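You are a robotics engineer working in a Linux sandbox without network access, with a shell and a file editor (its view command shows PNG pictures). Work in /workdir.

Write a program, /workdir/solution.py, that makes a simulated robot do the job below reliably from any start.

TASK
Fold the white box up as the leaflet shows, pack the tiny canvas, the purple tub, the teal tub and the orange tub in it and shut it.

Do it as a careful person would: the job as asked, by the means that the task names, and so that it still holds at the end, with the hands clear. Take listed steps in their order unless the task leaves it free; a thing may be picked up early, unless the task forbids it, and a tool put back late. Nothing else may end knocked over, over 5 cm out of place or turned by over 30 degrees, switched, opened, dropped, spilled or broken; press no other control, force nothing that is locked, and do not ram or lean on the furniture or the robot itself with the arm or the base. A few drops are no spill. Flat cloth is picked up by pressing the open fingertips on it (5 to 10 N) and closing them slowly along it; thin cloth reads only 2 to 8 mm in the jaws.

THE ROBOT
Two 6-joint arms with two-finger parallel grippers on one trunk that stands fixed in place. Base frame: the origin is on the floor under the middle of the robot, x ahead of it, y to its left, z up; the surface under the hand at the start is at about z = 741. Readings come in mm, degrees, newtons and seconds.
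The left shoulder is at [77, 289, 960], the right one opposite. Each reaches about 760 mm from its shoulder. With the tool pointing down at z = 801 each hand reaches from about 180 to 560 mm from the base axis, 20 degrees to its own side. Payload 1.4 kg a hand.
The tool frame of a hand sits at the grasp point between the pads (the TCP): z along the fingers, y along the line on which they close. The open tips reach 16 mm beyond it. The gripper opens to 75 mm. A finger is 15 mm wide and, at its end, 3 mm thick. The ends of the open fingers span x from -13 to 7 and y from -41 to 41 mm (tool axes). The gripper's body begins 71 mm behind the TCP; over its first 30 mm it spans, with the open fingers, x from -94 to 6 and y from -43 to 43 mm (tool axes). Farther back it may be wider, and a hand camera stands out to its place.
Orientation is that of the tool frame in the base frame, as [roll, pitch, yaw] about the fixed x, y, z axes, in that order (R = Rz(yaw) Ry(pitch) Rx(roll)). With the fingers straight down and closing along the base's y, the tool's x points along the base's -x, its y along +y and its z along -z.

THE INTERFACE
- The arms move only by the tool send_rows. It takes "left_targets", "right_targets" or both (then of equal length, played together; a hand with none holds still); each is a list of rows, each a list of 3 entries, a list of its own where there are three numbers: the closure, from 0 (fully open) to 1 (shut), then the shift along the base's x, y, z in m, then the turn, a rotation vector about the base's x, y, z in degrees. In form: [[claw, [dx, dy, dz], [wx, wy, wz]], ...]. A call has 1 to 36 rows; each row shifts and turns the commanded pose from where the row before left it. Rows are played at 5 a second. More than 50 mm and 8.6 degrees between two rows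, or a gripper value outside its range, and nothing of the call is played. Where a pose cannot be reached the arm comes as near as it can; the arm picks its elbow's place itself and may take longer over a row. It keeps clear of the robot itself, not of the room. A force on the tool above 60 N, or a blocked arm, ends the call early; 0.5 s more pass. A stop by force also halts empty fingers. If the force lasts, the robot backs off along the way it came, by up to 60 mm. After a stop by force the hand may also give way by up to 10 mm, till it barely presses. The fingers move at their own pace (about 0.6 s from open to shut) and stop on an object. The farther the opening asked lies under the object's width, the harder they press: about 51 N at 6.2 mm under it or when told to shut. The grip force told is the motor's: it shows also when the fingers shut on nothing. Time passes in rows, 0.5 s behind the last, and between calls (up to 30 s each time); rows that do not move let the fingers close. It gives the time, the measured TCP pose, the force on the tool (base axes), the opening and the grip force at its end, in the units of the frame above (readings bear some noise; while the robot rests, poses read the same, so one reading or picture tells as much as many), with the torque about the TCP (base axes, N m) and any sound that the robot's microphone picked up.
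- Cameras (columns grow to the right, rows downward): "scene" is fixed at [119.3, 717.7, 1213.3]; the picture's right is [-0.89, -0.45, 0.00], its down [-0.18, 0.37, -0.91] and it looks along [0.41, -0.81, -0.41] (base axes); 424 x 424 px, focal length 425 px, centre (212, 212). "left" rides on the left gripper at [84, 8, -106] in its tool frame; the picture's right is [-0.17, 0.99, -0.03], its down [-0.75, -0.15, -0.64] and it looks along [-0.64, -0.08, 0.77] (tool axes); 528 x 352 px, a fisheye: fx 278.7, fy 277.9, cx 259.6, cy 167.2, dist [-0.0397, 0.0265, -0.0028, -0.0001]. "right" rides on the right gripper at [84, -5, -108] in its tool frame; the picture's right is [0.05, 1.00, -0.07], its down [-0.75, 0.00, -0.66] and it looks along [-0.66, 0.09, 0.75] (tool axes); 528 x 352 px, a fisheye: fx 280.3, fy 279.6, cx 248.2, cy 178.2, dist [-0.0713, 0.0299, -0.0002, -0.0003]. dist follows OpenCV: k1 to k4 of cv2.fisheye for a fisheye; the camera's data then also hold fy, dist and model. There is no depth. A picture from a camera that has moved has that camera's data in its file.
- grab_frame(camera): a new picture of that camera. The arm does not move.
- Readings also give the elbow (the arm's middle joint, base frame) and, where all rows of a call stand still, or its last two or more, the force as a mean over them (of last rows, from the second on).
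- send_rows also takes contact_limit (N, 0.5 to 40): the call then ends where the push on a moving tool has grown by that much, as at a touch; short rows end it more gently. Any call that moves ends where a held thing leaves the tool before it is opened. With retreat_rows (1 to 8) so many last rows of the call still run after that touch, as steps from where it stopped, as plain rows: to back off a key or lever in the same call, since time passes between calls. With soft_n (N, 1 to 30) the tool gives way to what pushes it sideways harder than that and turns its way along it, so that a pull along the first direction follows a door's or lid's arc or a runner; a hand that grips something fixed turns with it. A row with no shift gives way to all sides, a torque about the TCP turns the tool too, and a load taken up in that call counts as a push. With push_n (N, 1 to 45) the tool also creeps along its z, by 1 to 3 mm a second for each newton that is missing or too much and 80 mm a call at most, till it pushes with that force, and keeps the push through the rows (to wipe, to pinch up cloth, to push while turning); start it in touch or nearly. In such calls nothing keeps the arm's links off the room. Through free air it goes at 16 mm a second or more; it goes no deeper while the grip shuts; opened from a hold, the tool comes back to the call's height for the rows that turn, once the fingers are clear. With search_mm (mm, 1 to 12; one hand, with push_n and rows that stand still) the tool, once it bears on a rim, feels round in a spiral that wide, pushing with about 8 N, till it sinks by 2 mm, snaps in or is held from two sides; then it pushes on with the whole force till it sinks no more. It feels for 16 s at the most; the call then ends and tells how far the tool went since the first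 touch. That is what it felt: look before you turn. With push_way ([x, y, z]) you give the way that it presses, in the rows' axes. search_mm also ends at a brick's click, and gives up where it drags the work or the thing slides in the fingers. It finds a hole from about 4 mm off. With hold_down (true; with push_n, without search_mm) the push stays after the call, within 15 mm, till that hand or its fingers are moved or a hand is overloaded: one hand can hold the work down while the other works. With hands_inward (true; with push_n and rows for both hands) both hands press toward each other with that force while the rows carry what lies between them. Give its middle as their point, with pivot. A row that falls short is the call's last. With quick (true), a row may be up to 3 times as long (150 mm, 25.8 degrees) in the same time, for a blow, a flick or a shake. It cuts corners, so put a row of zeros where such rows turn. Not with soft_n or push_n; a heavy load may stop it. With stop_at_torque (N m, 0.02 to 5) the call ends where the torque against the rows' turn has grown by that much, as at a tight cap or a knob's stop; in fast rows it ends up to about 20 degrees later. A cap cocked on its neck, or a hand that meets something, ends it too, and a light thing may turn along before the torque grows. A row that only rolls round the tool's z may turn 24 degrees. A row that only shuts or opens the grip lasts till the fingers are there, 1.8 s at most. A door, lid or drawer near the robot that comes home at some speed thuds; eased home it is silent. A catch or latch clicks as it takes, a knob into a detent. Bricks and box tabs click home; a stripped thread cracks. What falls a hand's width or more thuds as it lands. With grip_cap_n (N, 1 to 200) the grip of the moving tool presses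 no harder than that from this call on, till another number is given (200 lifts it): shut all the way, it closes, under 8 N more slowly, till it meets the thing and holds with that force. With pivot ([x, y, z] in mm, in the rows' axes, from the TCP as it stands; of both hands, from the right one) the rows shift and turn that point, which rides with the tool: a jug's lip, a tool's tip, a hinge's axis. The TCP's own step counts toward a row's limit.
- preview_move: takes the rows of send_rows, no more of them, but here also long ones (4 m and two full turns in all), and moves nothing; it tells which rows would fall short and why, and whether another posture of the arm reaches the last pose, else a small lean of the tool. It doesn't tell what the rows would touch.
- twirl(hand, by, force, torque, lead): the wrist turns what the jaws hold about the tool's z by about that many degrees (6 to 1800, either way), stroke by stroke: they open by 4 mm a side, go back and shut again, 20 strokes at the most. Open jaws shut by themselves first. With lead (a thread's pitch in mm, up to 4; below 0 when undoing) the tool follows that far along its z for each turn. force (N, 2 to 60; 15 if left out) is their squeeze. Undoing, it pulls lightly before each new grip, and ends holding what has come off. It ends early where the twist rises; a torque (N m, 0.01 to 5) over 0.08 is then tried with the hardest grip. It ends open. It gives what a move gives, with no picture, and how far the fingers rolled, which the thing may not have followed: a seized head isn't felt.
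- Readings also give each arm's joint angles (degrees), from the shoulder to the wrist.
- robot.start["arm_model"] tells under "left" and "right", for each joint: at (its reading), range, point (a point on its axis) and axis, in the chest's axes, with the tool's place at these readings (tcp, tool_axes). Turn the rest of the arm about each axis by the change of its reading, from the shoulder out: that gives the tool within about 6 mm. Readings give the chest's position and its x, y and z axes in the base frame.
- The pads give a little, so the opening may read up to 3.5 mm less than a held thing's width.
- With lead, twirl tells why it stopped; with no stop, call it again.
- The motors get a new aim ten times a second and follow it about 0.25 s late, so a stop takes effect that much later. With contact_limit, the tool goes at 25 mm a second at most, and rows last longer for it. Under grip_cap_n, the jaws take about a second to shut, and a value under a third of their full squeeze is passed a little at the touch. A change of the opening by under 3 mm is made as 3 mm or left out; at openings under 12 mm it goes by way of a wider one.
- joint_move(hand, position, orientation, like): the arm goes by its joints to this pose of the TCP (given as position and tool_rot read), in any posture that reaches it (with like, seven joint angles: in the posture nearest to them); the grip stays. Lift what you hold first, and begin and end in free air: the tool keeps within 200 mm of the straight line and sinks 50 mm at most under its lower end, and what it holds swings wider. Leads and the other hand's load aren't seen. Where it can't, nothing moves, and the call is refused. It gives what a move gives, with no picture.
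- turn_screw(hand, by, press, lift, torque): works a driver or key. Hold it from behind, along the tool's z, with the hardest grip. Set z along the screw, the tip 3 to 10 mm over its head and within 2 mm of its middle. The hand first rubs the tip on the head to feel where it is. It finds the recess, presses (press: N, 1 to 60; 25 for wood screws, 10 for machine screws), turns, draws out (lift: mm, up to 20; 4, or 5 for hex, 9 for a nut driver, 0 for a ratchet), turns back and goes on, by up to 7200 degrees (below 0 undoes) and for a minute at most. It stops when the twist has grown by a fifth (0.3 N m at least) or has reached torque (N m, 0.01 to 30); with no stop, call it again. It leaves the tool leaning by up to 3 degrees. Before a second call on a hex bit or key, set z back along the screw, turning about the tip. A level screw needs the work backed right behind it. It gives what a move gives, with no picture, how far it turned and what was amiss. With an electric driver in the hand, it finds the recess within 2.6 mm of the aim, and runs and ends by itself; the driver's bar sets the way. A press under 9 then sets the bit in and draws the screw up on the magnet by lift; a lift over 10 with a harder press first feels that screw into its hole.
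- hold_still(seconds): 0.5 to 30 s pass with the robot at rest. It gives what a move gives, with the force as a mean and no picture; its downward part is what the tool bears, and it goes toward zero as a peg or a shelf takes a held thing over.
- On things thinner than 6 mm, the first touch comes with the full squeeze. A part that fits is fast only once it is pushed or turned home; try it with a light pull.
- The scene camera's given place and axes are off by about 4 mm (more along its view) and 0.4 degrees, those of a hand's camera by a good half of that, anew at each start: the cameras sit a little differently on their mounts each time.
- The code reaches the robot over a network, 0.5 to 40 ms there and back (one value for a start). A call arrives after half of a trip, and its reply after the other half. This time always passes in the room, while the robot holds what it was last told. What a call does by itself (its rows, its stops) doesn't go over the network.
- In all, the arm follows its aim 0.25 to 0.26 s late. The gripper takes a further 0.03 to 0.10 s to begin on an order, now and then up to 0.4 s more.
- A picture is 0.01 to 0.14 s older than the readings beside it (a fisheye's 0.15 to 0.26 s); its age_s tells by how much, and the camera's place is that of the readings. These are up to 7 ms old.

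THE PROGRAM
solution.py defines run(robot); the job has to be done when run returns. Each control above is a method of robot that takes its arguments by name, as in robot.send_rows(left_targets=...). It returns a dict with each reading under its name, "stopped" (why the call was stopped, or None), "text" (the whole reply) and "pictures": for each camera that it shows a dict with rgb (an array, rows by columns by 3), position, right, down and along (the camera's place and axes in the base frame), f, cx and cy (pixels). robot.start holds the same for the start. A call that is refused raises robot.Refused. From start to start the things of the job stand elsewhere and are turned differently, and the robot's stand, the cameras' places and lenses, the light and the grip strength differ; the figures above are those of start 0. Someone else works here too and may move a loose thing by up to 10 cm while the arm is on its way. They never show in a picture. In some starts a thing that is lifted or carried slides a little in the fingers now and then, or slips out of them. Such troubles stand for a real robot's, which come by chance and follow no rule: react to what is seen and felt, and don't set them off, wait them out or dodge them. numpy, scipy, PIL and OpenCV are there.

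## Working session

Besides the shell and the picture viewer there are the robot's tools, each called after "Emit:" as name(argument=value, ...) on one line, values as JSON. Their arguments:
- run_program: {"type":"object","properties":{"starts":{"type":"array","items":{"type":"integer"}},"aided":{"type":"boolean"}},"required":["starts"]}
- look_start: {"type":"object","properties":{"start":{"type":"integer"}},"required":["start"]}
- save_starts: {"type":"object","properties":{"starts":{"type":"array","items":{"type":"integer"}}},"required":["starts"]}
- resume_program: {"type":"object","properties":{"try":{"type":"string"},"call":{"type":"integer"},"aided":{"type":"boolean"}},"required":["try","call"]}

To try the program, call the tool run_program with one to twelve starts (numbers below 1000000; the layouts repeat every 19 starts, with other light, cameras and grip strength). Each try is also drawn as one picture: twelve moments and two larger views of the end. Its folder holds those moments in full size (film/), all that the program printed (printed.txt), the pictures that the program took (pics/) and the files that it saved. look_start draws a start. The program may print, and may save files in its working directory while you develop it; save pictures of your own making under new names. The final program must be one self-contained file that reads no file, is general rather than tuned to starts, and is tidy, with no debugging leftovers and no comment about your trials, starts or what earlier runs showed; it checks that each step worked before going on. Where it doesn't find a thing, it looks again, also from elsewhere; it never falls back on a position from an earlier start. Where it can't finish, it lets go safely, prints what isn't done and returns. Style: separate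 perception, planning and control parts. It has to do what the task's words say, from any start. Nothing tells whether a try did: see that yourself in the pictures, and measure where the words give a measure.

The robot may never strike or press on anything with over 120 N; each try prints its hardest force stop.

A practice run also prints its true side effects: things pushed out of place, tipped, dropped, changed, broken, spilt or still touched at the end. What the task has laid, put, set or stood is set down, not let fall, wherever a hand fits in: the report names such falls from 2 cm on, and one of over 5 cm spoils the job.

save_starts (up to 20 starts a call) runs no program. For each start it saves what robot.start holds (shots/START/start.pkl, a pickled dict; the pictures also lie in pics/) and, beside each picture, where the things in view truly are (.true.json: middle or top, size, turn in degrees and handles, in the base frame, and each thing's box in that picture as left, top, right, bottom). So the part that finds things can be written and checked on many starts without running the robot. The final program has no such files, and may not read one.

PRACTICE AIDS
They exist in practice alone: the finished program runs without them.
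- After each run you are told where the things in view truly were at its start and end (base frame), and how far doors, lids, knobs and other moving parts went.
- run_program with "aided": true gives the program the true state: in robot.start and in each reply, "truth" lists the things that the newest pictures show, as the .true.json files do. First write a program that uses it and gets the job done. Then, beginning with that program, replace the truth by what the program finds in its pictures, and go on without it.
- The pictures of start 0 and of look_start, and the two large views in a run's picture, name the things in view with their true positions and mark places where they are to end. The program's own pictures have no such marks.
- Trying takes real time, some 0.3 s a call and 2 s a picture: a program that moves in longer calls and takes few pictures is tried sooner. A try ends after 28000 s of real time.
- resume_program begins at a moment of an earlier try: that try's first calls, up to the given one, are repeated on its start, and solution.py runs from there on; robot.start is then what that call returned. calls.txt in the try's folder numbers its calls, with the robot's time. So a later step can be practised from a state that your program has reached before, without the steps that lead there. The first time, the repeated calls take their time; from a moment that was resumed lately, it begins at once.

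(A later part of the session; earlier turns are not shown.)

```bash
cd /workdir && sed -n 260,501p src/j_job.py
```

```text
class Folder(Carrier):
    """The steps that fold the card."""

    def opening(self, name):
        angles = self.world.box.angles
        return angles[name] + (angles['inner'] if name == 'top' else 0)

    def crease(self, stance, goal, enough):
        """Folds a panel one-handed, toward `goal` degrees, till it rests at `enough`."""
        name, hand, width = stance.name, stance.hand, WIDTHS[stance.name]
        hands, space, moving = self.hands, self.space(hand), 'inner' if name == 'top' else name
        for attempt in range(10):
            angle = self.opening(name)
            if angle >= enough:
                return
            flat = angle < 8
            inset = -3.0 * (name == 'top') if flat else min(width + 3, 70 - width * cos(angle))
            if attempt == 0:
                self.travel(hand, shifted(Astride(space, self.world.box, stance, inset).landing(flat), Z * 12))
                self.survey(hand)
            astride = Astride(space, self.world.box, stance, inset)
            hands.approach(hand, shifted(astride.landing(flat), Z * 5))
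            hands.move(hand, shifted(hands.aim(hand), -Z * 6), astride.landing(flat, PIN_FORCE), step=5, rest=1, grip_cap_n=200)
            if flat:
                reached = 46 if name == 'top' else 40
                over, back = astride.pry(reached)
                hands.move(hand, over.pop(0), rest=1)
            else:
                over, back, reached = astride.stroke(angle, goal)
            hands.move(hand, over[0], *over, turn=2.5, rest=10 if reached > 150 else 1)  # a quick roll would lift the pin
            hands.move(hand, *back, turn=5)
            self.survey(hand, {moving: springs_back_to(reached - 8)})
        raise Trouble(f'the {name} does not stay folded')

    def press_side(self, name):
        """Presses a side wall hard over, so that it comes to rest upright."""
        hands, arm, side = self.hands, self.arms['left'], PANELS[name].outward[0]
        for force in (25, 30, 35):
            box = self.world.box
            if box.angles[name] >= 85:
                return
            self.travel('left', side_pose(box, name, min(box.angles[name] - 12, 65)))
            hands.move('left', *(arm.pressing(side_pose(box, name, angle), box.R @ vec(-side * sin(angle), 0, cos(angle)) * 3)
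                                 for angle in np.linspace(75, 140, 8)), rest=1)
            for _ in range(2):
                hands.move('left', arm.pressing(hands.pose('left')._replace(gap=0), box.R @ vec(-0.2 * side, 0, -1) * force), step=5, rest=3)
            hands.move('left', hands.pose('left')._replace(gap=0), step=5)
            hands.move('left', *(side_pose(box, name, angle) for angle in np.linspace(140, 65, 10)))
            hands.rise('left', 45)
            hands.grip('left', OPEN)
            self.survey('left', {name: 88, name.replace('side', 'front ear'): -10, name.replace('side', 'back ear'): -10})
        if self.world.box.angles[name] < 82:
            raise Trouble(f'the {name} does not stay upright')

    def side_stance(self, names, hands):
        spaces = {hand: self.space(hand, alone=True) for hand in hands}
        return max(side_stances(names, hands), key=lambda stance: ease(spaces[stance.hand], self.world, stance))

    def fold_first_side(self):
        """Folds up whichever side wall is easiest to get at where the blank lies, as a handle."""
        box = self.world.box
        stance = self.side_stance([name for name in SIDES if box.angles[name] > 8] or SIDES, HANDS)
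        self.rest(stance.hand)
        self.watch(OTHER[stance.hand], box.hinge(stance.name)[0])
        self.crease(stance, 145, 2 + Astride(self.space(stance.hand), box, stance, 19).most_lean() / 2)

    def fold_sides(self):
        for name in reversed(SIDES):
            if self.opening(name) < 60:
                self.watch('right', self.world.box.origin)
                self.crease(self.side_stance([name], ['left']), 145, 60)
        self.hold_down('right', 0, -165, 25)
        for name in SIDES:
            self.press_side(name)
        self.lift_off('right')

    def fold_ear(self, name, hand, goal, enough):
        """Takes an ear by its upper edge and swings it far in, so that it comes to rest square to its wall."""
        hands, wall = self.hands, PANELS[name].parent
        for more in (0, 5, 9, None):
            box = self.world.box
            start = box.angles[name]
            if start >= enough:
                return
            if more is None:
                raise Trouble(f'the {name} does not stay folded in')
            around, taken = ear_pose(box, name, 60, {}), max(start, 35)
            self.travel(hand, self.arms[hand].raised(around, 30))
            hands.move(hand, around, ear_pose(box, name, 40, {name: (start + taken) / 2}),
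                       *(ear_pose(box, name, gap, {name: taken, wall: 89}) for gap in (20, 0)), step=12, rest=2, grip_cap_n=200)
            swing_in = [ear_pose(box, name, 0, {name: angle, wall: 89}) for angle in np.linspace(taken, goal + more, 12)]
            hands.move(hand, *(pose for pose in swing_in if self.arms[hand].reaches(pose, 2)), rest=8)
            hands.move(hand, *(ear_pose(box, name, 0, {name: angle, wall: 89}) for angle in (140, 125, 110, 97)))
            hands.grip(hand, 30)
            hands.rise(hand, 35)
            hands.grip(hand, OPEN)
            self.survey(hand, {name: 87})

    def fold_back_ears(self):
        self.hold_down('left', 0, 110, 10)
        for name in ('far back ear', 'near back ear'):
            self.fold_ear(name, 'right', 165, 85)
        self.lift_off('left')

    def fold_front_ears(self):
        self.hold_down('right', 0, -165, 25)
        self.crease(STANCES['top'], 46, 9)
        for name in ('far front ear', 'near front ear'):
            self.fold_ear(name, 'left', 158, 80)
        self.lift_off('right')

    def push_along(self, hand, x, stations, bias, follow=0.6, other=None):
        """Leads a fingertip through stations over the front wall (left hand) or the back wall (right hand).

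        `bias` is what has to be added to the soft arm's aim; it is kept up to date.
        """
        box, arm = self.world.box, self.arms[hand]
        for wall, panel, radius, lean, gap, *push in stations:
            tip, reach = box.at(x, *beyond_wall(arm.side, wall, panel, radius)), vec(0, -arm.side * (gap + FINGER_END) / 2, TIP_REACH)
            R = box.tool(0, lean, -90 * arm.side)
            aim = arm.pressing(Pose(tip + bias - R @ reach, R, gap), box.R @ vec(0, *push), tip + bias)
            self.hands.move_both({hand: [aim], **({OTHER[hand]: [other]} if other else {})}, step=10, rest=1)
            pose = self.hands.pose(hand)
            bias[:] = np.clip(bias + follow * (tip - pose.p - pose.R @ reach), -8, 8)
            if self.hands.force(hand)[2] > 25:
                raise Trouble('the card has jammed')

    def fold_front(self):
        """Pushes the front wall up, rolls its hem over the ears and presses the tabs into their slots."""
        hands, x = self.hands, -52
        self.hold_down('right', -10, -38, 15)
        box = self.survey('left')
        y, z = beyond_wall(1, 0, self.opening('top'), 50)
        outside, under = (tips_at(box.at(x, y + ahead, max(z - 11, 5)), box.tool(0, 40, -90), 0) for ahead in (20, 0))
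        self.travel('left', shifted(outside, Z * 8))
        hands.approach('left', outside)
        hands.move('left', shifted(hands.aim('left'), under.p - outside.p), step=8)
        self.push_along('left', x, ROLLING, np.zeros(3))

        def pinch(height, lean, gap):
            R = box.tool(0, lean, 180)
            return Pose(box.at(x, 77.5, height) - R[:, 2] * TIP_REACH, R, gap)

        hands.move('left', pinch(30, 0, 13), pinch(28, 25, 13), step=8, rest=1)
        hands.clicks = 0
        hands.grip('left', 0, rest=5, grip_cap_n=7)
        for height in (10, 3, -3, -9, -15):
            if hands.clicks < 2 and hands.force('left')[2] < 40:
                hands.move('left', pinch(height, 25, 0), step=4, rest=2)
        hands.move('left', hands.pose('left')._replace(gap=0))
        hands.grip('left', 40, grip_cap_n=200)
        hands.rise('left', 65)
        self.lift_off('right')
        self.watch('right', box.origin)
        self.survey('left', {'front': 90, 'top': 90, 'inner': 90})
        if hands.clicks < 2:
            raise Trouble('the tabs of the front wall did not click home')

    def fold_lid_flaps(self):
        self.watch('left', self.world.box.at(0, -210, 0))
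        self.crease(STANCES['near wing'], 165, 84)
        self.crease(STANCES['far wing'], 165, 84)
        self.crease(STANCES['flap'], 112, 52)

    def raise_back(self):
        """Folds the back wall up once, with the left hand holding the tray; the lid then stands off the table."""
        hands, box = self.hands, self.world.box
        holding = tips_at(box.at(-40, 77.4, 30), box.tool(0), 30)
        self.travel('left', shifted(holding, Z * 35))
        hands.approach('left', holding)
        hands.grip('left', 0, rest=2, grip_cap_n=30)
        hands.move('left', shifted(hands.aim('left'), -Z * 4))

        def at_flap(angle, gap):
            return Pose(box.folded({'back': angle, 'flap': 90}).on('flap', (0, -320, CARD / 2)), box.R @ rot_x(0.7 * (5 - angle)) @ tool(0, 35), gap)

        if box.angles['back'] < 8:
            around = shifted(at_flap(0, 60), box.R @ vec(0, -12, 0))
            self.travel('right', shifted(around, Z * 35))
            hands.move('right', around, at_flap(0, 20), rest=1)
            hands.grip('right', 0, rest=2, grip_cap_n=200)
            hands.move('right', *(at_flap(angle, 0) for angle in range(5, 56, 5)), rest=3)
            hands.move('right', *(at_flap(angle, 0) for angle in (50, 40, 30, 20)))
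            hands.grip('right', 60)
            hands.rise('right', 50)
            box = self.survey('right', {'back': 14, 'lid': 0, 'flap': box.angles['flap']})
        self.reach_under_lid()
        self.push_along('right', 0, RAISING, np.zeros(3), follow=0)
        hands.move('right', shifted(hands.aim('right'), box.R @ vec(0, -70, 0)))
        hands.grip('left', 30, grip_cap_n=200)
        hands.rise('left', 45)
        self.survey('right', {'back': 29, 'lid': 0})

    def reach_under_lid(self):
        box = self.world.box
        _, y, z = box.local(box.on('lid', (0, -284, 0)))
        if z < 20:
            raise Trouble('the lid does not stand off the table')
        outside, under = (tips_at(box.at(0, y + ahead, max(z - 35, 7)), box.tool(0, 48, 90), 0) for ahead in (-35, 20))
        self.travel('right', outside)
        self.hands.move('right', under)

    def shut(self):
        """The right hand swings the lid over, while the left one backs the box and then guides the flap in."""
        hands, bias = self.hands, np.zeros(3)

        def in_front(y, z):
            R = self.world.box.tool(-90, 45)
            return Pose(self.world.box.at(0, y, z) - R[:, 2] * TIP_REACH, R, 60)

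        def at_flap(off=4, **angles):
            _, y, z = self.world.box.local(self.world.box.folded(angles).on('flap', (0, -308, 0)))
            return in_front(y + off, z - 4)

        self.travel('left', in_front(110, 55))
        self.survey('left')
        hands.approach('left', in_front(85, 40))
        self.reach_under_lid()
        self.push_along('right', 0, SWINGING, bias)
        hands.move('left', in_front(125, 45), step=15)
        box = self.survey('left', {'back': 88, 'lid': 56, 'flap': self.world.box.angles['flap']})
        hands.move('left', at_flap(25, flap=min(box.angles['flap'], 60)), at_flap(flap=85), step=10, rest=1)
        hands.approach('left', at_flap(flap=105))
        extra = hands.aim('left').p - at_flap(flap=105).p
        for station, lid in zip(TUCKING, (64, 71, 79)):
            self.push_along('right', 0, [station], bias, 0, shifted(at_flap(back=90, lid=lid, flap=104), extra))
        hands.move('left', in_front(110, 70))
        self.push_along('right', 0, CLOSING, bias)
        hands.move('right', hands.aim('right'), rest=25)
        hands.grip('right', OPEN)
        self.lift_off('right', 90)
        self.rest('right')
        box = self.survey('left', {'back': 90, 'lid': 90, 'flap': 90})
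        if box.angles['back'] + box.angles['lid'] < 175:
            raise Trouble('the lid does not stay shut')
        self.rest('left')

    def steps(self):
        return [self.look_round, self.make_room, self.fold_first_side, self.draw_box, self.calibrate, self.fold_sides, self.fold_back_ears,
                self.fold_front_ears, self.fold_front, self.fold_lid_flaps, self.raise_back, self.pack, self.shut]
```

```bash
cd /workdir && cat src/g_plan.py src/h_layout.py; cat dev/n.py dev/y.py
```

```text
# ======================================================================================== planning

BODY = vec(160, 785, 860)  # the robot's own shelf: how far ahead it reaches, and between which heights
MAST = 110.0  # a hand stays ahead of the robot's mast


def capsule_gap(a, b):
    return (segment_distance(a[:, None, :3], a[:, None, 3:6], b[:, :3], b[:, 3:6]) - a[:, None, 6] - b[:, 6]).min()


def body_gap(capsules):
    points = np.linspace(capsules[:, :3], capsules[:, 3:6], 5)
    height = np.maximum(np.maximum(BODY[1] - points[..., 2], points[..., 2] - BODY[2]), 0)
    return (np.hypot(np.maximum(points[..., 0] - BODY[0], 0), height) - capsules[:, 6]).min()


def point_gap(capsules, points):
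    along, to = capsules[:, 3:6] - capsules[:, :3], points[:, None] - capsules[:, :3]
    part = np.clip((to * along).sum(-1) / ((along * along).sum(-1) + 1e-9), 0, 1)
    return (norm(to - part[..., None] * along) - capsules[:, 6]).min(initial=99.0)


def lowest(capsules):
    return (np.minimum(capsules[:, 2], capsules[:, 5]) - capsules[:, 6]).min()


class Space:
    """The room that one hand has, between the robot itself, the table and what stands on it."""

    def __init__(self, hands, hand, obstacles, level, load=None, alone=False):
        self.arm, self.obstacles, self.level, self.load = hands.arms[hand], obstacles, level, load
        other = hands.arms[OTHER[hand]]
        poses = [rest_pose(other, level)] if alone else [hands.aim(OTHER[hand]), hands.pose(OTHER[hand])]
        self.other = np.vstack([other.own_bulk(pose) for pose in poses])

    def freedom(self, pose):
        """How far a pose is from the joints' limits, the robot's body and its other arm; below 0 it can't be had."""
        asked = Pose(*self.arm.nominal(pose.p, pose.R, 2), pose.gap)
        capsules = self.arm.capsules(asked)
        return min(capsule_gap(capsules, self.other) - 5, body_gap(capsules) - 3, (self.arm.margin(asked.p, asked.R) - 1) * 10)

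    def fit(self, pose):
        """The room for a hand at work, whose fingers may come close to things."""
        capsules = self.arm.capsules(pose)
        return min(self.freedom(pose), point_gap(capsules[:6], self.obstacles) + 2, point_gap(capsules[6:], self.obstacles) - 4)

    def room(self, pose):
        """The room for a hand on its way, with what it holds."""
        capsules = self.arm.capsules(pose)
        load = [np.r_[np.tile(pose.p + pose.R @ self.load[:3], 2), self.load[3]]] if self.load is not None else []
        return min(self.freedom(pose), point_gap(np.vstack([capsules, *load]), self.obstacles) - 12, lowest(capsules) - self.level - 12,
                   capsules[:12, [0, 3]].min() - MAST)

    def joint_way(self, start, goal):
        first, last = self.arm.joints(start.p, start.R), self.arm.joints(goal.p, goal.R)
        count = int(max(norm(goal.p - start.p) / 35, abs(last - first).max() / 7, norm(turn_of(goal.R @ start.R.T)) / 7)) + 1
        return [Pose(*self.arm.chain(q)[:2], goal.gap) for q in np.linspace(first, last, count + 1)[1:]]

    def way(self, start, goal):
        """Poses that lead up, across and down to the goal, and how much room they leave."""
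        chance, arm, best = np.random.default_rng(0), self.arm, (None, -np.inf)
        for attempt in range(100):
            if attempt < 4:
                heights = [max(start.p[2], goal.p[2]) + 25 * attempt] * 2 if attempt else [start.p[2], goal.p[2]]
            else:
                heights = self.level + chance.uniform(85, 130 + 2 * attempt, 2)
            up, over = (arm.raised(pose, z - pose.p[2]) if z > pose.p[2] else pose for pose, z in zip((start, goal), heights))
            stops = []
            if attempt > 7 and attempt % 4:
                aside = chance.normal(size=(2, 3)) * [50, 60, 20] + vec(-15, 110 * arm.side, 15)
                stops = [shifted(pose, shift) for pose, shift in zip([[up], [over], [up, over]][attempt % 4 - 1], aside)]
            elif attempt > 7:
                q = (arm.joints(up.p, up.R) + arm.joints(over.p, over.R)) / 2 + chance.normal([-15, -10, 0, 0, 0, 0], [15, 12, 12, 15, 15, 30])
                stops = [Pose(*arm.chain(np.clip(q, arm.LIMITS[:, 0] + 6, arm.LIMITS[:, 1] - 6))[:2], goal.gap)]
            if any(arm.margin(pose.p, pose.R) < 4 for pose in stops):
                continue
            way = [up]
            for pose in stops + [over]:
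                way += self.joint_way(way[-1], pose)
            room = min(self.freedom(pose) for pose in between(start, up, 25) + between(goal, over, 25))
            for pose in way + [up._replace(gap=goal.gap)]:
                room = min(room, self.room(pose)) if room > best[1] else room
            if room > best[1]:
                best = way + [goal], room
            if room > 0:
                break
        return best


def rest_pose(arm, level):
    return Pose(vec(340, 380 * arm.side, level + 170), tool(-20 * arm.side, 15), OPEN)


def roomiest(rate, options, enough):
    """The first option that rates well enough, or else the best one; with its rating."""
    best = None, -np.inf
    for option in options:
        best = max(best, (option, rate(option)), key=lambda pair: pair[1])
        if best[1] >= enough:
            break
    return best


def watch_poses(target, heading, distance):
    """Poses from which the hand's camera has a point in view, just in front of the fingertips."""
    for turn, lean, more in product((0, 20, -20, 45, -45), (25, 12, 35), (0, 70, -50)):
        R = tool(heading + turn, lean)
        yield Pose(target - R @ (vec(84, 0, -107) + vec(-0.5, 0, 0.866) * (distance + more)), R, OPEN)


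# ==================================================================== planning: places and carrying

MIDDLE = vec(0, -65, 0)  # of the flat blank
# Round the box at its work place: the room that the hands need, and where the things go inside it.
WORK_ZONE = ConvexHull([(-200, -410), (80, -410), (170, -275), (170, 100), (90, 300), (-200, 300)]).equations
SLOTS = dict(zip(THINGS, [(26, -29), (32, 32), (-32, 32), (-44, -28)]))
OPEN_TRAY = {**dict.fromkeys(NAMES[1:], 90.0), 'back': 30.0, 'lid': 0.0, 'flap': 60.0}
# Ways to hold a thing, by growing reach: the tool's lean, and how far the fingertips go past the thing's middle.
HOLDS = [(0, 0), (12, 2), (24, 4), (36, 6), (45, 6), (50, 4), (53, -2)]
Carry = namedtuple('Carry', 'cost name hand take put goal')
Drawing = namedtuple('Drawing', 'hand wall take draw leave box')


def work_place(table):
    """Where the box is best folded: in easy reach of both hands, on the table and clear of the leaflet."""
    def cost(box):
        near_edges = box.points(['near side', 'near wing'])
        leaflet = distance_to(table.taken)[footprint(box)].min() if table.taken.any() else 100
        return 0.4 * abs(box.origin[0] - 380) + max(0, -10 - table.inside(near_edges).min()) + max(0, 75 - leaflet)

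    return min((Box((x, 65, table.level), 0) for x in range(370, 396, 5)), key=cost)


def part_way(box, goal, part):
    yaw = box.yaw + wrap(goal.yaw - box.yaw) * part
    return box.moved(box.at(*MIDDLE) * (1 - part) + goal.at(*MIDDLE) * part - rot_z(yaw) @ MIDDLE, yaw)


def at_wall(box, wall, y, R, gap=0.0, roll=0.0):
    """The fingers round a side wall's upper edge, rolled outward for a low wall, the outer one close to the card."""
    side, M = PANELS[wall].outward[0], rot(-roll * box.hinge(wall)[1])
    pose = Pose(box.on(wall, (side * 136, y, CARD / 2)) - M @ box.R[:, 0] * side * max(gap / 2 - 12, 0), M @ R, gap)
    return shifted(pose, -pose.R[:, 2] * max(tips_at(box.at(0, 0, 4), pose.R, gap).p[2] - pose.p[2], 0))


def drawings(box, goal):
    """Ways to take a side wall by its upper edge and draw the box toward a goal."""
    walls = [name for name in SIDES if box.angles[name] > 12]
    for part, rolled, lean, y, wall, hand, heading in product((1, 0.6, 0.3), (48, 33), (0, 20), (-20, -50, 30), walls, HANDS, (-90, 90)):
        def holding(box, angle, *shape):
            return at_wall(box.folded({wall: angle}), wall, y, box.tool(heading, lean), *shape)

        angle, boxes = box.angles[wall], [part_way(box, goal, part * share) for share in np.linspace(0, 1, 5)]
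        roll, drawn = np.clip(rolled - angle, 0, 30), boxes[-1].folded({wall: max(angle, 50)})
        take = [holding(box, angle, gap, roll) for gap in (56, 24, 0)]
        draw = [holding(box, 89) for box in boxes[:-1]] + [holding(drawn, 67 + drawn.angles[wall] / 4)]  # let go, it springs back
        yield Drawing(hand, wall, take, [shifted(pose, Z * 2) for pose in draw], holding(drawn, drawn.angles[wall], 56), drawn)


def grips(arm, name, place, hold):
    """Poses that hold a thing at a place, the likeliest first. The canvas turns a little to suit the fingers."""
    lean, past = hold
    if name == CANVAS:
        ahead = arm.azimuth(place.p) + wrap(place.yaw - arm.azimuth(place.p), 180)
        headings, height, gap = [ahead + turn for turn in (0, 180, 8, -8, 16, -16)], 5, OPEN
    else:
        headings, height, gap = [arm.azimuth(place.p) + turn for turn in sorted(range(-105, 106, 15), key=abs)], 8, 64
    poses = [tips_at(place.p + vec(cos(heading) * past, sin(heading) * past, height), tool(heading, lean), gap) for heading in headings]
    return [pose for pose in poses if arm.reaches(pose)]


def backed(pose, distance=55.0):
    """The pose from which the fingers go straight in."""
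    return shifted(pose, unit(Z * 0.3 - pose.R[:, 2]) * distance)


def lifted(pose):
    return shifted(pose, vec(*-pose.R[:2, 2] * 8, 18))


def plan_carry(spaces, name, place, goals, holds=HOLDS):
    """The easiest way to bring a thing to one of the goals, which come in the order of preference; or None."""
    plans = []
    for (hand, space), hold in product(spaces.items(), holds):
        if any(plan.cost < hold[0] * 0.1 for plan in plans):
            continue
        take, room = roomiest(lambda pose: min(space.fit(backed(pose, d)) for d in (0, 25, 55)), grips(space.arm, name, place, hold), 6)
        for goal in goals if room > -4 else []:
            if norm((goal.p - space.arm.base)[:2]) > 520 + 4 * hold[0]:
                continue
            puts = [pose._replace(gap=SIZES[name][1] + 14) for pose in grips(space.arm, name, goal, hold)
                    if name != CANVAS or abs(pose.R[:, 1] @ rot_z(goal.yaw)[:, 0]) < 0.01]
            put, more = roomiest(lambda pose: min(space.fit(shifted(pose, Z * z)) for z in (0, 25, 80)), puts, 4)
            if more > -2:
                detour = norm(goal.p - place.p) - norm(goals[0].p - place.p)
                plans.append(Carry(hold[0] * 0.1 + detour * 0.02 + max(0, 6 - room) + max(0, 4 - more), name, hand, take, put, goal))
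                break
    return min(plans, key=lambda plan: plan.cost, default=None)


class Parking:
    """Where things can wait while the box is drawn to its work place and folded there."""

    def __init__(self, world, work, arms):
        self.world, self.work, self.arms = world, work, arms
        swept = np.any([footprint(part_way(world.box, work, part)) for part in np.linspace(0, 1, 9)], 0)
        zone = (work.local(ground_at(0))[..., :2] @ WORK_ZONE[:, :2].T + WORK_ZONE[:, 2]).max(-1)
        self.clear = np.minimum(distance_to(swept) - 12, zone).astype(np.float32)

    def allows(self, name, place, spare=0.0):
        return sample(self.clear, cell_of(foot_outline(name, place))).min() > spare

    def places(self, name, relay=False):
        """Free places that a hand reaches with little lean, the nearest first; for a relay, that both hands reach."""
        table, things = self.world.table, self.world.things
        free = (distance_to(~table.bare) > 50) & (distance_to(table.taken) > 80) & (abs(GROUND[..., 1] + 130) < 410)
        points = ground_at(table.level)[::3, ::3][free[::3, ::3]]
        distances = np.array([norm((points - arm.base)[:, :2]) for arm in self.arms])
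        easy = (distances.max(0) < 560 if relay else distances.min(0) < 565) & (points[:, 0] > 290)
        for other in things.keys() - {name}:
            easy &= norm(points - things[other].p) > 42 + (SIZES[name][0] + SIZES[other][0]) / 2
        places = [Place(p, self.arms[k].azimuth(p)) for p, k in zip(points[easy], distances.argmin(0)[easy])]
        return sorted((place for place in places if relay or self.allows(name, place, 8)), key=lambda place: norm(place.p - things[name].p))

# ---- dev harness
import pickle, builtins, glob, traceback, time, sys
np.set_printoptions(precision=1,suppress=True,linewidth=220)
_LOG=[]
def log(*a): builtins.print(*a,**(dict(file=_LOG[0],flush=True) if _LOG else {}))
TRUE={'far side':'left side','near side':'right side','far front ear':'left front ear','near front ear':'right front ear','far back ear':'left back ear','near back ear':'right back ear','front':'front wall','top':'wall top','inner':'inner wall','back':'back wall','lid':'lid','flap':'lid flap','far wing':'left lid wing','near wing':'right lid wing'}
def short(n): return ''.join(w[0] for w in n.split()) if ' ' in n else n
class Spy:
    def __init__(s,r):
        s.r=r; s.start={k:v for k,v in r.start.items() if k!='truth'}; s.Refused=r.Refused; s.n=0; s.angles={}; s.box=None; s.items={}; s.fresh=set(); s.tilt=0; s.z=None; s.k=0; s.note(r.start); s.f=open('shots.bin','wb')
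    def note(s,o):
        T={t['name'].replace('white box ',''):t for t in o.get('truth') or []}
        for k,v in TRUE.items():
            if v in T: s.angles[k]=T[v]['now']; s.fresh.add(k)
        for k,t in T.items():
            if 'tub' in k or 'canvas' in k or 'leaflet' in k: s.items[k]=t
        if s.box and 'back wall' not in T:
            if 'lid' in T:
                q=s.box.local(vec(*T['lid']['pivot'])); s.angles['back']=atan2(q[2]-.8,-79.7-q[1]) if 'white box' in T and q[2]>6 else s.angles.get('back',0)
        if 'white box' in T:
            t=T['white box']; s.tilt=t['tilt']; s.fresh.add('floor')
            if s.z is None: s.z=t['centre'][2]-.8
            b=Box((0,0,0),0,s.angles); A=[vec(0,0,0)];B=[t['centre']]
            for k,v in TRUE.items():
                if v in T and 'wing' not in k and 'ear' not in k: A.append(b.hinge(k)[0]);B.append(T[v]['pivot'])
            A,B=np.array(A)[:,:2],np.array(B)[:,:2]; a,c=A-A.mean(0),B-B.mean(0); y0=wrap(t['yaw']+180)
            y=atan2(np.sum(a[:,0]*c[:,1]-a[:,1]*c[:,0]),np.sum(a*c)) if len(A)>2 else y0; y=np.clip(y,y0-.5,y0+.5)
            c=np.clip(B.mean(0)-rot_z(y)[:2,:2]@A.mean(0),B[0]-.5,B[0]+.5); s.box=Box((*c,s.z),y,s.angles)
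        elif s.box: s.box=s.box.folded(s.angles)
        s.T=T
    def send_rows(s,**k):
        s.n+=1; s.fresh=set(); o=s.r.send_rows(**k)
        extra=[l for l in o['text'].split('\n') if not l.startswith(('left_','right_','chest','t:')) and 'joints allow' not in l]
        if extra and 'left the tool' not in str(extra): log(f'  #{s.n}',str(extra)[:170])
        o.pop('truth',None); return o
    def hold_still(s,**k): s.n+=1; return s.r.hold_still(**k)
    def grab_frame(s,camera):
        s.n+=1; o=s.r.grab_frame(camera=camera); s.note(o); o.pop('truth',None); return o
_view_init=View.__init__
def _vi(v,name,pic,H):
    _view_init(v,name,pic,H); s=H.robot; v.k=s.k; s.k+=1
    tag='/'.join(f.name for f in traceback.extract_stack()[:-1] if f.name not in('<module>','run','view','<listcomp>','main','w') and 'solution' in f.filename)
    pickle.dump(dict(cam=name,pic=pic,tag=tag,n=s.n,o={k:x for k,x in H.reading.items() if k not in('pictures','text','truth')},sent={h:tuple(H.sent[h]) for h in HANDS},T=s.T,box=s.box and (s.box.origin,s.box.yaw,dict(s.angles)),items=dict(s.items),
        extra={**{h:H.arms[h].errors for h in HANDS},'scene':H.scene_errors},gauge=getattr(s,'gauge',None)),s.f); s.f.flush()
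View.__init__=_vi
import zlib,base64
DRY=False; TRUTH=True; UNTIL=None; STATE=None; ONLY=None
def gauged(J):
    r=J.robot; b,tb=Box(*r.gauge[0]),Box(*r.gauge[1]); return Box(b.at(*tb.local(r.box.origin)),r.box.yaw+b.yaw-tb.yaw,r.box.angles)
def true_place(J,n):
    r=J.robot; b,tb=Box(*r.gauge[0]),Box(*r.gauge[1]); t=r.items[n]; return Place(b.at(*tb.local(vec(*t['centre'][:2],t['foot_top_z'][0]))),t['yaw']+b.yaw-tb.yaw)
def I(v): return ','.join(f'{x:.0f}' for x in np.ravel(v)).replace('-0','0')
_solve=Calibration.solve
def _s(C):
    b=_solve(C); r=C.hands.robot; r.gauge=((b.origin,b.yaw),(r.box.origin,r.box.yaw)); return b
Calibration.solve=_s
_survey=Worker.survey
def _sv(J,hand,expected=None,*a,**k):
    bad=''
    try: _survey(J,hand,expected,*a,**k)
    except Trouble as e:
        bad=' LOST'
        if not TRUTH: log('  lost',J.robot.k); raise
    b,t=J.world.box,gauged(J); r=J.robot; A=lambda b,n:b.angles[n]+(n=='inner')*b.angles['top']
    pickle.dump(dict(k=r.k,hand=hand,expected=expected,before=getattr(J,'before',None),true=(t.origin,t.yaw,t.angles)),r.g); r.g.flush(); J.before=(t.origin,t.yaw,t.angles)
    log(f"  s{r.k} {I(t.origin[:2])}/{t.yaw:.0f} e{I((b.origin-t.origin)[:2])}",*[f"{short(n)}={A(t,n):.0f}"+(f"({A(b,n)-A(t,n):+.0f})" if abs(A(b,n)-A(t,n))>2.5 else '') for n in NAMES if n!='top' and (n in (expected or ()) or abs(A(b,n)-A(t,n))>6)],bad,*['TILT']*(r.tilt>3))
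    if TRUTH: J.world.box=t.moved(b.origin,b.yaw) if norm(b.origin-t.origin)<4 and abs(b.yaw-t.yaw)<1.5 else t
    return J.world.box
Worker.survey=_sv
_carry=Carrier.carry
def _c(J,P):
    n=P.name; was=J.world.things[n].p; _carry(J,P); t=true_place(J,n)
    log(f"  {n[:4]} {P.hand[0]}{np.degrees(np.arccos(-P.take.R[2,2])):.0f} {I(was[:2])}>{I(P.goal.p[:2])} c{P.cost:.0f} off {I(t.p-P.goal.p)} e{I((J.world.things[n].p-t.p)[:2])}",*[f"TILT{J.robot.items[n]['tilt']}"]*(J.robot.items[n]['tilt']>3))
Carrier.carry=_c
def save_state(J,name):
    W=J.world; r=J.robot; B=lambda b:b and (b.origin,b.yaw,b.angles)
    D=dict(step=name,n=r.n,errors={h:J.arms[h].errors for h in HANDS},scene=J.hands.scene_errors,sent={h:tuple(J.hands.sent[h]) for h in HANDS},box=B(W.box),work=B(J.work),table=W.table and W.table.__dict__,
           things={k:tuple(v) for k,v in W.things.items()},spy=dict(angles=r.angles,items=r.items,z=r.z,gauge=getattr(r,'gauge',None)),spybox=B(r.box))
    open(f'state_{name}.txt','w').write(f'{r.n} '+base64.b64encode(zlib.compress(pickle.dumps(D))).decode())
def load_state(J,text):
    D=pickle.loads(zlib.decompress(base64.b64decode(text))); W=J.world; r=J.robot
    for h in HANDS: J.arms[h].errors=D['errors'][h]; J.hands.sent[h]=Pose(*D['sent'][h])
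    J.hands.scene_errors=D['scene']; W.box=Box(*D['box']); J.work=Box(*D['work']); W.table=Table.__new__(Table); W.table.__dict__=D['table']; W.things={k:Place(*v) for k,v in D['things'].items()}
    r.__dict__.update(D['spy']); r.box=Box(*D['spybox']); r.n=D['n']; return D['step']
def run(robot):
    _LOG.append(open('log.txt','w')); r=Spy(robot); r.g=open('surveys.bin','wb'); J=Folder(r); r.J=J; t0=time.time(); steps=J.steps()
    if STATE: first=load_state(J,STATE); steps=steps[[s.__name__ for s in steps].index(first):]
    try:
        for s in steps:
            if ONLY and s.__name__ not in ONLY: continue
            save_state(J,s.__name__); log(f"{s.__name__} #{r.n} t{J.hands.reading['t']:.0f}"); s()
            if s.__name__=='look_round': log('  work',I(J.work.origin),'box',I(J.world.box.origin),*[n for n in THINGS if n not in J.world.things])
            if s.__name__==UNTIL: break
        log(f"END #{r.n} t{J.hands.reading['t']:.0f} real {time.time()-t0:.0f}")
    except Exception as e:
        log('ERR',f'#{r.n} k{r.k}',repr(e),*[f'{f.name}:{f.lineno}' for f in traceback.extract_tb(e.__traceback__)[1:]])
        if not DRY: [J.view(c) for c in CAMERAS]
_cr=Folder.crease
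def _cr2(J,st,*a): log('  *',short(st.name),st.hand[0],st.along,st.slant,Astride(J.space(st.hand),J.world.box,st,25).most_lean()); _cr(J,st,*a)
Folder.crease=_cr2
_travel=Worker.travel
def _t(J,hand,goal,rest=1,**k):
    try: _travel(J,hand,goal,rest,**k)
    except Trouble as e:
        if 'free way' in str(e):
            S=J.space(hand,**k)
            for nm,p in (('from',J.hands.aim(hand)),('to',goal)):
                o=[]
                for z in (0,30,60,90):
                    q=shifted(p,Z*z); C=S.arm.capsules(q); o.append(I([S.arm.margin(*S.arm.nominal(q.p,q.R)),capsule_gap(C,S.other),body_gap(C),point_gap(C,S.obstacles)]))
                log('  ',nm,I(p.p),'joint,other,body,obst',*o)
        raise
Worker.travel=_t
TRACE=(); PICS=False; SHOW=()
_send=Hands.send
def _sd(H,poses,options):
    try: _send(H,poses,options)
    finally:
        r=H.robot; fr=[f for f in traceback.extract_stack() if 'solution' in f.filename and f.name not in('<module>','run','_sd','send','play','move','move_both','grip') and f.name[0]!='_']
        if getattr(r,'gauge',None) and not DRY:
          on=any(f.name in TRACE for f in fr) and fr[-1].name not in ('travel','settle')
          if on and PICS: [r.J.view(c) for c in (poses if PICS is True else PICS)]
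          b=gauged(r.J)
          for h in poses:
            p=H.pose(h); t=[b.local(p.p+p.R@vec(0,s*(p.gap/2+1.5),16)) for s in (-1,1)]; F=lambda v:','.join(f'{x:.1f}' for x in v)
            line=f"#{r.n} k{r.k} {fr[-1].name}:{fr[-1].lineno} {h[0]} {F(t[0])} {F(t[1]) if p.gap>3 else ''} g{p.gap:.1f}/{H.sent[h].gap:.0f} f{H.reading[h+'_grip_force']:.0f} F{I(H.force(h))}"+' click'*H.reading['text'].count('click')+' left'*('left the tool' in H.reading['text'])
            print(line,'q'+I(H.reading[h+'_joint angles']),file=open('trace.txt','a'))
            if on: log(line,*[f'{short(n)}={r.angles.get(n,0):.0f}' for n in SHOW])
Hands.send=_sd
```

```bash
cd /workdir && cat src/e_sight.py
```

```text
# ============================================================================= perception: cameras

def sample(image, uv):
    """The image's values at fractional pixels; 0 outside it."""
    rows = uv.reshape(-1, uv.shape[-2], 2).astype(np.float32)
    return cv2.remap(image, rows, None, cv2.INTER_LINEAR).reshape(uv.shape[:-1] + image.shape[2:])


class View:
    """One picture, with its camera's true place and the parts of the robot that may stand in its way."""

    def __init__(self, name, picture, hands):
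        self.name, self.rgb = name, np.asarray(picture['rgb'])
        self.focal, self.centre = vec(picture['f'], picture.get('fy', picture['f'])), vec(picture['cx'], picture['cy'])
        self.fisheye = picture.get('dist')
        u, _, vt = np.linalg.svd(np.c_[picture['right'], picture['down'], picture['along']])
        self.mount = vec(*picture['position']), u @ vt
        self.arm = hands.arms.get(name)
        if self.arm:
            p, R, self.gap = hands.read(name)
            self.mount = (self.mount[0] - p) @ R, R.T @ self.mount[1]
            self.joints = self.arm.loaded_joints(p, R, hands.sent[name])
        self.locate(hands)
        self.bulk = np.vstack([hands.arms[hand].capsules(hands.pose(hand))[:9 if hand == name else None] for hand in HANDS])
        self.smooth = cv2.GaussianBlur(self.rgb.astype(np.float32), (0, 0), 0.8)
        tones = self.smooth @ np.float32([[0, 0.8], [0.2, 0.2], [0.8, 0]]) + 10
        level = cv2.blur(cv2.dilate(tones, np.ones((7, 7))), (5, 5))
        self.slopes = np.dstack([np.gradient(tones, axis=axis) / level for axis in (1, 0)])

    def locate(self, hands):
        self.p, self.R = self.place(self.arm.errors if self.arm else hands.scene_errors)

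    def place(self, errors):
        """The camera's position and axes, given the errors of what it stands on."""
        shift, turn = errors[-6:-3], rot(errors[-3:])
        p, R = self.arm.bent(*self.joints, errors) if self.arm else (np.zeros(3), np.eye(3))
        return p + R @ (self.mount[0] + shift), R @ turn @ self.mount[1]

    def lens(self, points):
        if self.fisheye is None:
            return points[..., :2] / np.maximum(points[..., 2:], 1e-6) * self.focal + self.centre
        radius = np.maximum(np.hypot(points[..., 0], points[..., 1]), 1e-9)
        return points[..., :2] * (self.bend(np.arctan2(radius, points[..., 2])) / radius)[..., None] * self.focal + self.centre

    def bend(self, angle):
        k, square = self.fisheye, np.minimum(angle ** 2, 2.0)
        return angle * (1 + square * (k[0] + square * (k[1] + square * (k[2] + square * k[3]))))

    def project(self, points):
        return self.lens((points - self.p) @ self.R)

    def rays(self, uv):
        flat = (uv - self.centre) / self.focal
        radius = np.maximum(norm(flat), 1e-9)[..., None]
        angles = np.linspace(0, 1.5, 301)
        angle = np.arctan(radius) if self.fisheye is None else np.interp(radius, self.bend(angles), angles)
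        return np.concatenate([flat * np.sin(angle) / radius, np.cos(angle)], -1) @ self.R.T

    def on_level(self, uv, z):
        rays = self.rays(uv)
        return self.p + rays * (z - self.p[2]) / np.minimum(rays[..., 2:], -0.02)

    def frames(self, uv, border=4):
        """Which pixels lie inside the picture and inside a fisheye's circle."""
        size = vec(*self.rgb.shape[1::-1])
        inside = ((uv > border) & (uv < size - border)).all(-1)
        return inside if self.fisheye is None else inside & (norm((uv - self.centre) / self.focal) < 1.0)

    def sees(self, points):
        """Which points are in the picture and not behind the robot."""
        seen = self.frames(self.project(points))
        clear = segment_distance(self.p, points[seen, None], self.bulk[:, :3], self.bulk[:, 3:6]) - self.bulk[:, 6]
        seen[seen] = clear.min(1) > 1.0
        return seen


# ================================================================================= perception: box

class Edges:
    """The box's edges that a view should show, and how much the picture looks like an edge across each of them."""

    STEP = 0.5

    def __init__(self, view, box, reach, panel='floor'):
        frames = [box.frame(name) for name in NAMES]
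        index = np.flatnonzero(CARRIES[NAMES.index(panel), RIM_PANEL])
        R, t = (np.array(column)[RIM_PANEL[index]] for column in zip(*frames))
        points = np.einsum('nij,nj->ni', R, RIM_PLACE[index]) + t
        facing = np.sign((R[:, :, 2] * (view.p - points)).sum(1))
        points += R[:, :, 2] * facing[:, None] * CARD / 2
        folded = vec(*box.angles.values())[RIM_CREASE[index]] > 35
        keep = (RIM_CREASE[index] < 0) | (folded & (facing < 0))
        keep[keep] = view.sees(points[keep])
        keep[keep] = ~box.hides(points[keep], view.p)
        self.index, self.points, R = index[keep], points[keep], R[keep]
        self.panel = RIM_PANEL[self.index]
        outward = np.einsum('nij,nj->ni', R, RIM_OUTWARD[self.index])
        self.uv = view.project(self.points)
        per_mm = np.stack([view.project(self.points + axis * 0.1) - self.uv for axis in (X, Y, Z)], -1) * 10
        along = np.einsum('nij,nj->ni', per_mm, np.cross(R[:, :, 2], outward)) * facing[keep, None]
        self.weight = np.minimum(1.0, norm(along) * RIM_SPACING / 4)
        self.across = unit(along)[:, ::-1] * [-1, 1]
        self.pixels_per_mm = np.einsum('ni,nij->nj', self.across, per_mm)
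        self.offsets = np.arange(-reach, reach + 0.1, self.STEP)
        self.evidence = np.zeros((0, len(self.offsets)))
        if keep.any():
            uv = self.uv[:, None] + self.offsets[:, None] * self.across[:, None]
            # A cut edge that faces the camera is a dark band; beyond it, or beyond an averted one, anything may show.
            band = np.maximum(-CARD * facing[keep] * (self.pixels_per_mm * R[:, :, 2]).sum(1), 0)
            darker = -self.change(view, uv, along)[..., 0]
            beyond = self.change(view, uv + (band[:, None] * self.across)[:, None], along)
            beyond = np.maximum(abs(beyond).max(-1), beyond[..., 1] - beyond[..., 0])
            strength = 0.6 * np.maximum(darker, 0) + 0.5 * beyond
            self.evidence = strength / (strength + 0.04)

    def change(self, view, uv, along):
        """The change per pixel of the picture's bluish and reddish tones across the edges, less that along them."""
        slopes = sum(sample(view.slopes, uv + along[:, None] * k) for k in (-3, -1, 1, 3)).reshape(uv.shape + (2,)) / 4
        across, lengthwise = (np.einsum('ni,nkit->nkt', way, slopes) for way in (self.across, unit(along)))
        return np.sign(across) * np.maximum(abs(across) - 0.7 * abs(lengthwise), 0)

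    def score(self):
        return float(self.weight @ (self.evidence.max(1) - 0.42))

    def found(self):
        """For each point, how many pixels off the edge was found, and how far that can be trusted."""
        reach = self.offsets[-1]
        peaks = self.evidence[:, 1:-1] * (self.evidence[:, 1:-1] >= np.maximum(self.evidence[:, :-2], self.evidence[:, 2:]))
        rows, best = np.arange(len(peaks)), (peaks * (1 - 0.3 * abs(self.offsets[1:-1]) / reach)).argmax(1)
        before, at, after = (self.evidence[rows, best + k] for k in range(3))
        offset = self.offsets[best + 1] + self.STEP * np.clip((before - after) / 2 / np.minimum(before - 2 * at + after, -1e-6), -1, 1)
        trust = np.clip((peaks[rows, best] - 0.3) / 0.35, 0, 1) / (1 + (offset / max(0.8, reach / 4)) ** 2)
        return offset, self.weight * trust

    def per_degree(self, pivot, axis):
        return np.radians((np.cross(axis, self.points - pivot) * self.pixels_per_mm).sum(1))


def slide(views, box, span=24, turn=6):
    """Tries the box at all places and headings near the given one. Gives the best and its score."""
    grid = np.array(list(product(np.arange(-span, span + 1, 2.0), np.arange(-span, span + 1, 2.0), np.arange(-turn, turn + 0.1, 0.75))))
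    scores = np.zeros(len(grid))
    for view in views:
        edges = Edges(view, box, 2 * span + 10)
        evidence = ndimage.maximum_filter1d(edges.evidence[::2], 7, axis=1)
        evidence = evidence - evidence.mean(1, keepdims=True)
        moves = np.c_[edges.pixels_per_mm[:, :2], edges.per_degree(box.origin, Z)][::2]
        columns = np.clip(((grid @ moves.T + edges.offsets[-1]) / Edges.STEP + 0.5).astype(int), 0, len(edges.offsets) - 1)
        scores += evidence[np.arange(len(moves)), columns] @ edges.weight[::2]
    x, y, yaw = grid[(scores - 0.03 * norm(grid * [1, 1, 3])).argmax()]
    return box.moved(box.origin + vec(x, y, 0), box.yaw + yaw), scores.max()


def swing(views, box, name, low, high):
    """Tries a panel at all angles in a range. Gives the box at the best, and its lead over those more than 10 off."""
    angles = np.arange(low, high + 0.1, 2.0)
    scores = np.array([sum(Edges(view, box.folded({name: angle}), 1.5, name).score() for view in views) for angle in angles])
    best = angles[scores.argmax()]
    return box.folded({name: best}), scores.max() - scores[abs(angles - best) > 10].max(initial=0.0)


Fit = namedtuple('Fit', 'box views covariance support count')


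def fit(views, box, spread, play=(0.7, 0.2), reaches=(6, 4, 3, 2, 2)):
    """Fits the box's place, heading and angles, and each camera's place, to the edges in the views.

    `spread` tells how far x, y, the heading and each panel's angle may be off; `play` the same for a camera.
    """
    views = [copy(view) for view in views]
    prior = np.diag(np.r_[spread, np.tile(np.repeat(play, 3), len(views))] ** -2.0)
    total, own = np.zeros(len(prior)), len(spread)
    for reach in reaches:
        normal, pull, hits, count = prior.copy(), -prior @ total, 0.0, 1e-6
        for k, view in enumerate(views):
            edges = Edges(view, box, reach)
            offset, trust = edges.found()
            slopes = np.zeros((len(offset), len(prior)))
            slopes[:, :3] = np.c_[edges.pixels_per_mm[:, :2], edges.per_degree(box.origin, Z)]
            for j, name in enumerate(NAMES[1:], 1):
                slopes[:, 2 + j] = edges.per_degree(*box.hinge(name)) * CARRIES[j, edges.panel]
            slopes[:, own + 6 * k:][:, :6] = -np.c_[edges.pixels_per_mm, np.transpose([edges.per_degree(view.p, a) for a in (X, Y, Z)])]
            normal += slopes.T * trust @ slopes
            pull += slopes.T @ (trust * offset)
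            hits, count = hits + trust.sum(), count + edges.weight.sum()
        step = np.linalg.solve(normal, pull)
        total += step
        box = Box(box.origin + vec(*step[:2], 0), box.yaw + step[2], {name: box.angles[name] + a for name, a in zip(NAMES[1:], step[3:own])})
        for view, change in zip(views, step[own:].reshape(-1, 6)):
            view.p, view.R = view.p + change[:3], rot(change[3:]) @ view.R
    return Fit(box, views, np.linalg.inv(normal), hits / count, hits)


def spreads(shift, turn, angle, **angles):
    return np.r_[shift, shift, turn, [angles.get(name, angle) for name in NAMES[1:]]]


def track(views, box, changed=()):
    """Finds the box near where it is thought to be, with the `changed` panels at any angle."""
    box = fit(views, slide(views, box)[0], spreads(5, 2, 3), play=(1.5, 0.3)).box
    for name in changed:
        box, _ = swing(views, box, name, -24, 126)
    return fit(views, box, spreads(5, 2, 3), play=(1.5, 0.3), reaches=(4, 3, 2, 2))


CELL = 4.0
GROUND = np.stack(np.meshgrid(np.arange(60, 900, CELL), np.arange(-760, 700, CELL), indexing='ij'), -1)


def ground_at(z):
    return np.dstack([GROUND, np.full(GROUND.shape[:2], z)])


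def cell_of(points):
    """The column and row in the table's map."""
    return ((points[..., :2] - GROUND[0, 0]) / CELL)[..., ::-1]


def footprint(box):
    mask = np.zeros(GROUND.shape[:2], np.uint8)
    for name, panel in PANELS.items():
        cv2.fillPoly(mask, [np.round(cell_of(box.on(name, panel.outline))).astype(np.int32)], 1)
    return mask > 0


def distance_to(mask):
    return ndimage.distance_transform_edt(~mask) * CELL


def tint(colours):
    """A colour without its brightness: red and blue against green, as logarithms."""
    logs = np.log(colours + 6.0)
    return logs[..., ::2] - logs[..., 1:2]


def from_above(view, z):
    """The picture laid onto the table's map, and which cells it shows."""
    points = ground_at(z)
    return sample(view.smooth, view.project(points)), view.sees(points)


def find_blank(views, z):
    """Looks all over the table for the flat blank: its shape in white, with wood round it."""
    whiteness = np.zeros(GROUND.shape[:2], np.float32)
    ahead = (abs(GROUND - [440, 0]) < [220, 380]).all(-1)
    for view in views:
        colours, seen = from_above(view, z)
        warmth, lit = tint(colours) @ [1, -1], seen & (colours.max(-1) > 70)
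        if (lit & ahead).sum() > 2000:
            white, wood = np.percentile(warmth[lit & ahead], [5, 80])
            whiteness += lit * np.clip((white + wood - 2 * warmth) / max(wood - white, 0.3) * 2, -1, 1)
    best, middle = None, GROUND[105, 180]
    for yaw in range(-180, 180, 2):
        shape = footprint(Box((*middle, z), yaw))[5:206, 80:281]
        pattern = (shape & (distance_to(~shape) < 30)).astype(np.float32) - (~shape & (distance_to(shape) < 26))
        match = cv2.filter2D(whiteness, -1, pattern, borderType=cv2.BORDER_CONSTANT)
        if best is None or match.max() > best[0]:
            best = match.max(), Box((*GROUND[np.unravel_index(match.argmax(), match.shape)], z), yaw)
    return best[1]


# ========================================================================= perception: calibration

SEEN_TIPS = np.array([(6.3, -38.75, 15.5), (6.3, 38.75, 15.5)])


def find_tip(view, tip):
    """The pixel of an open finger's tip, or None where its dark wedge doesn't stand out."""
    at, behind = view.lens((np.array([tip, tip + [-8, np.sign(tip[1]) * 1.5, -5]]) - view.mount[0]) @ view.mount[1])
    up = unit(behind - at)
    aside = vec(up[1], -up[0])
    columns, rows = np.meshgrid(np.arange(-24, 24.1, 0.25), np.arange(-22, 34, 0.25))
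    patch = sample(view.rgb.max(2).astype(np.float32), at + columns[..., None] * aside + rows[..., None] * up)
    patch = cv2.GaussianBlur(patch, (0, 0), 2)
    dark, light = np.percentile(patch[-40:], 15), np.median(patch[:40])
    if light < dark * 1.6 + 15:
        return None
    for _ in range(2):
        labels, _ = ndimage.label(patch < (dark + light) / 2)
        if not labels[-1].any():
            return None
        finger = labels == np.bincount(labels[-1])[1:].argmax() + 1
        width = finger.sum(1)
        end = np.argmax(width >= 8)
        if not 16 <= end < len(width) - 50:
            return None
        middle = max(int(np.flatnonzero(finger[end + 6]).mean()), 10)
        light = np.median(patch[end - 16:end - 8, middle - 10:middle + 10])
        dark = np.median(patch[end + 16:end + 32][finger[end + 16:end + 32]])
    if not (16 < width[end + 10] < 42 and 36 < width[end + 40] < 80):
        return None
    return at + columns[0][finger[end + 6]].mean() * aside + rows[end, 0] * up


class Calibration:
    """Learns the errors of the arms and cameras from pictures of the flat blank, whose shape is known."""

    def __init__(self, hands):
        self.hands, self.blanks, self.sightings, self.tips = hands, [], [], {hand: [] for hand in HANDS}

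    def add(self, view):
        """Finds where a camera stands against the blank as it lies now."""
        blank, _ = slide([view], self.blanks[-1])
        found = fit([view], blank, spreads(0.01, 0.01, 0.01, **{name: 2 for name in NAMES if blank.angles[name] > 8}), play=(30, 5), reaches=(14, 10, 8, 6, 4, 3, 2, 2))
        if found.support < 0.55 or found.count < 45:
            return False
        doubt = found.covariance[-6:, -6:] * 0.7 + np.diag([0.35] * 3 + [0.08] * 3) ** 2
        self.sightings.append((view, len(self.blanks) - 1, blank.local(found.views[0].p), blank.R.T @ found.views[0].R,
                               np.linalg.inv(np.linalg.cholesky(doubt))))
        tips = [find_tip(view, tip) for tip in SEEN_TIPS] if view.arm and view.gap > OPEN - 0.5 else [None]
        if all(tip is not None for tip in tips):
            self.tips[view.name].append((view, tips))
        return True

    def solve(self):
        """Sets the errors that explain all sightings best, and gives the blank as it lies now."""
        parts = {'left': slice(0, 22), 'right': slice(22, 44), 'scene': slice(44, 50)}
        places = np.ravel([(*blank.origin, blank.yaw) for blank in self.blanks])
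        mean = np.r_[Arm.ERROR_MEAN, Arm.ERROR_MEAN, np.zeros(6), places]
        spread = np.r_[Arm.ERROR_SPREAD, Arm.ERROR_SPREAD, [5] * 3, [0.4] * 3, np.full(len(places), 30)]

        def misses(x):
            out, blanks = [(x - mean) / spread], [Box(place[:3], place[3]) for place in x[50:].reshape(-1, 4)]
            for view, number, p, R, weights in self.sightings:
                true_p, true_R = view.place(x[parts[view.name]])
                out.append(weights @ np.r_[true_p - blanks[number].at(*p), turn_of(true_R @ (blanks[number].R @ R).T)])
            for hand in filter(self.tips.get, HANDS):
                view, errors = self.tips[hand][0][0], x[parts[hand]]
                pixels = view.lens((SEEN_TIPS - view.mount[0] - errors[-6:-3]) @ rot(errors[-3:]) @ view.mount[1])
                out.append((pixels - np.median([tips for _, tips in self.tips[hand]], 0)).ravel() / 0.15)
            return np.concatenate(out)

        first = np.r_[self.hands.arms['left'].errors, self.hands.arms['right'].errors, self.hands.scene_errors, places]
        x = least_squares(misses, first, loss='soft_l1', f_scale=2, x_scale=spread, ftol=1e-4).x
        self.hands.arms['left'].errors, self.hands.arms['right'].errors, self.hands.scene_errors = (x[part] for part in parts.values())
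        self.blanks = [blank.moved(place[:3], place[3]) for blank, place in zip(self.blanks, x[50:].reshape(-1, 4))]
        self.misses = misses(x)[len(x):]
        return self.blanks[-1]
```

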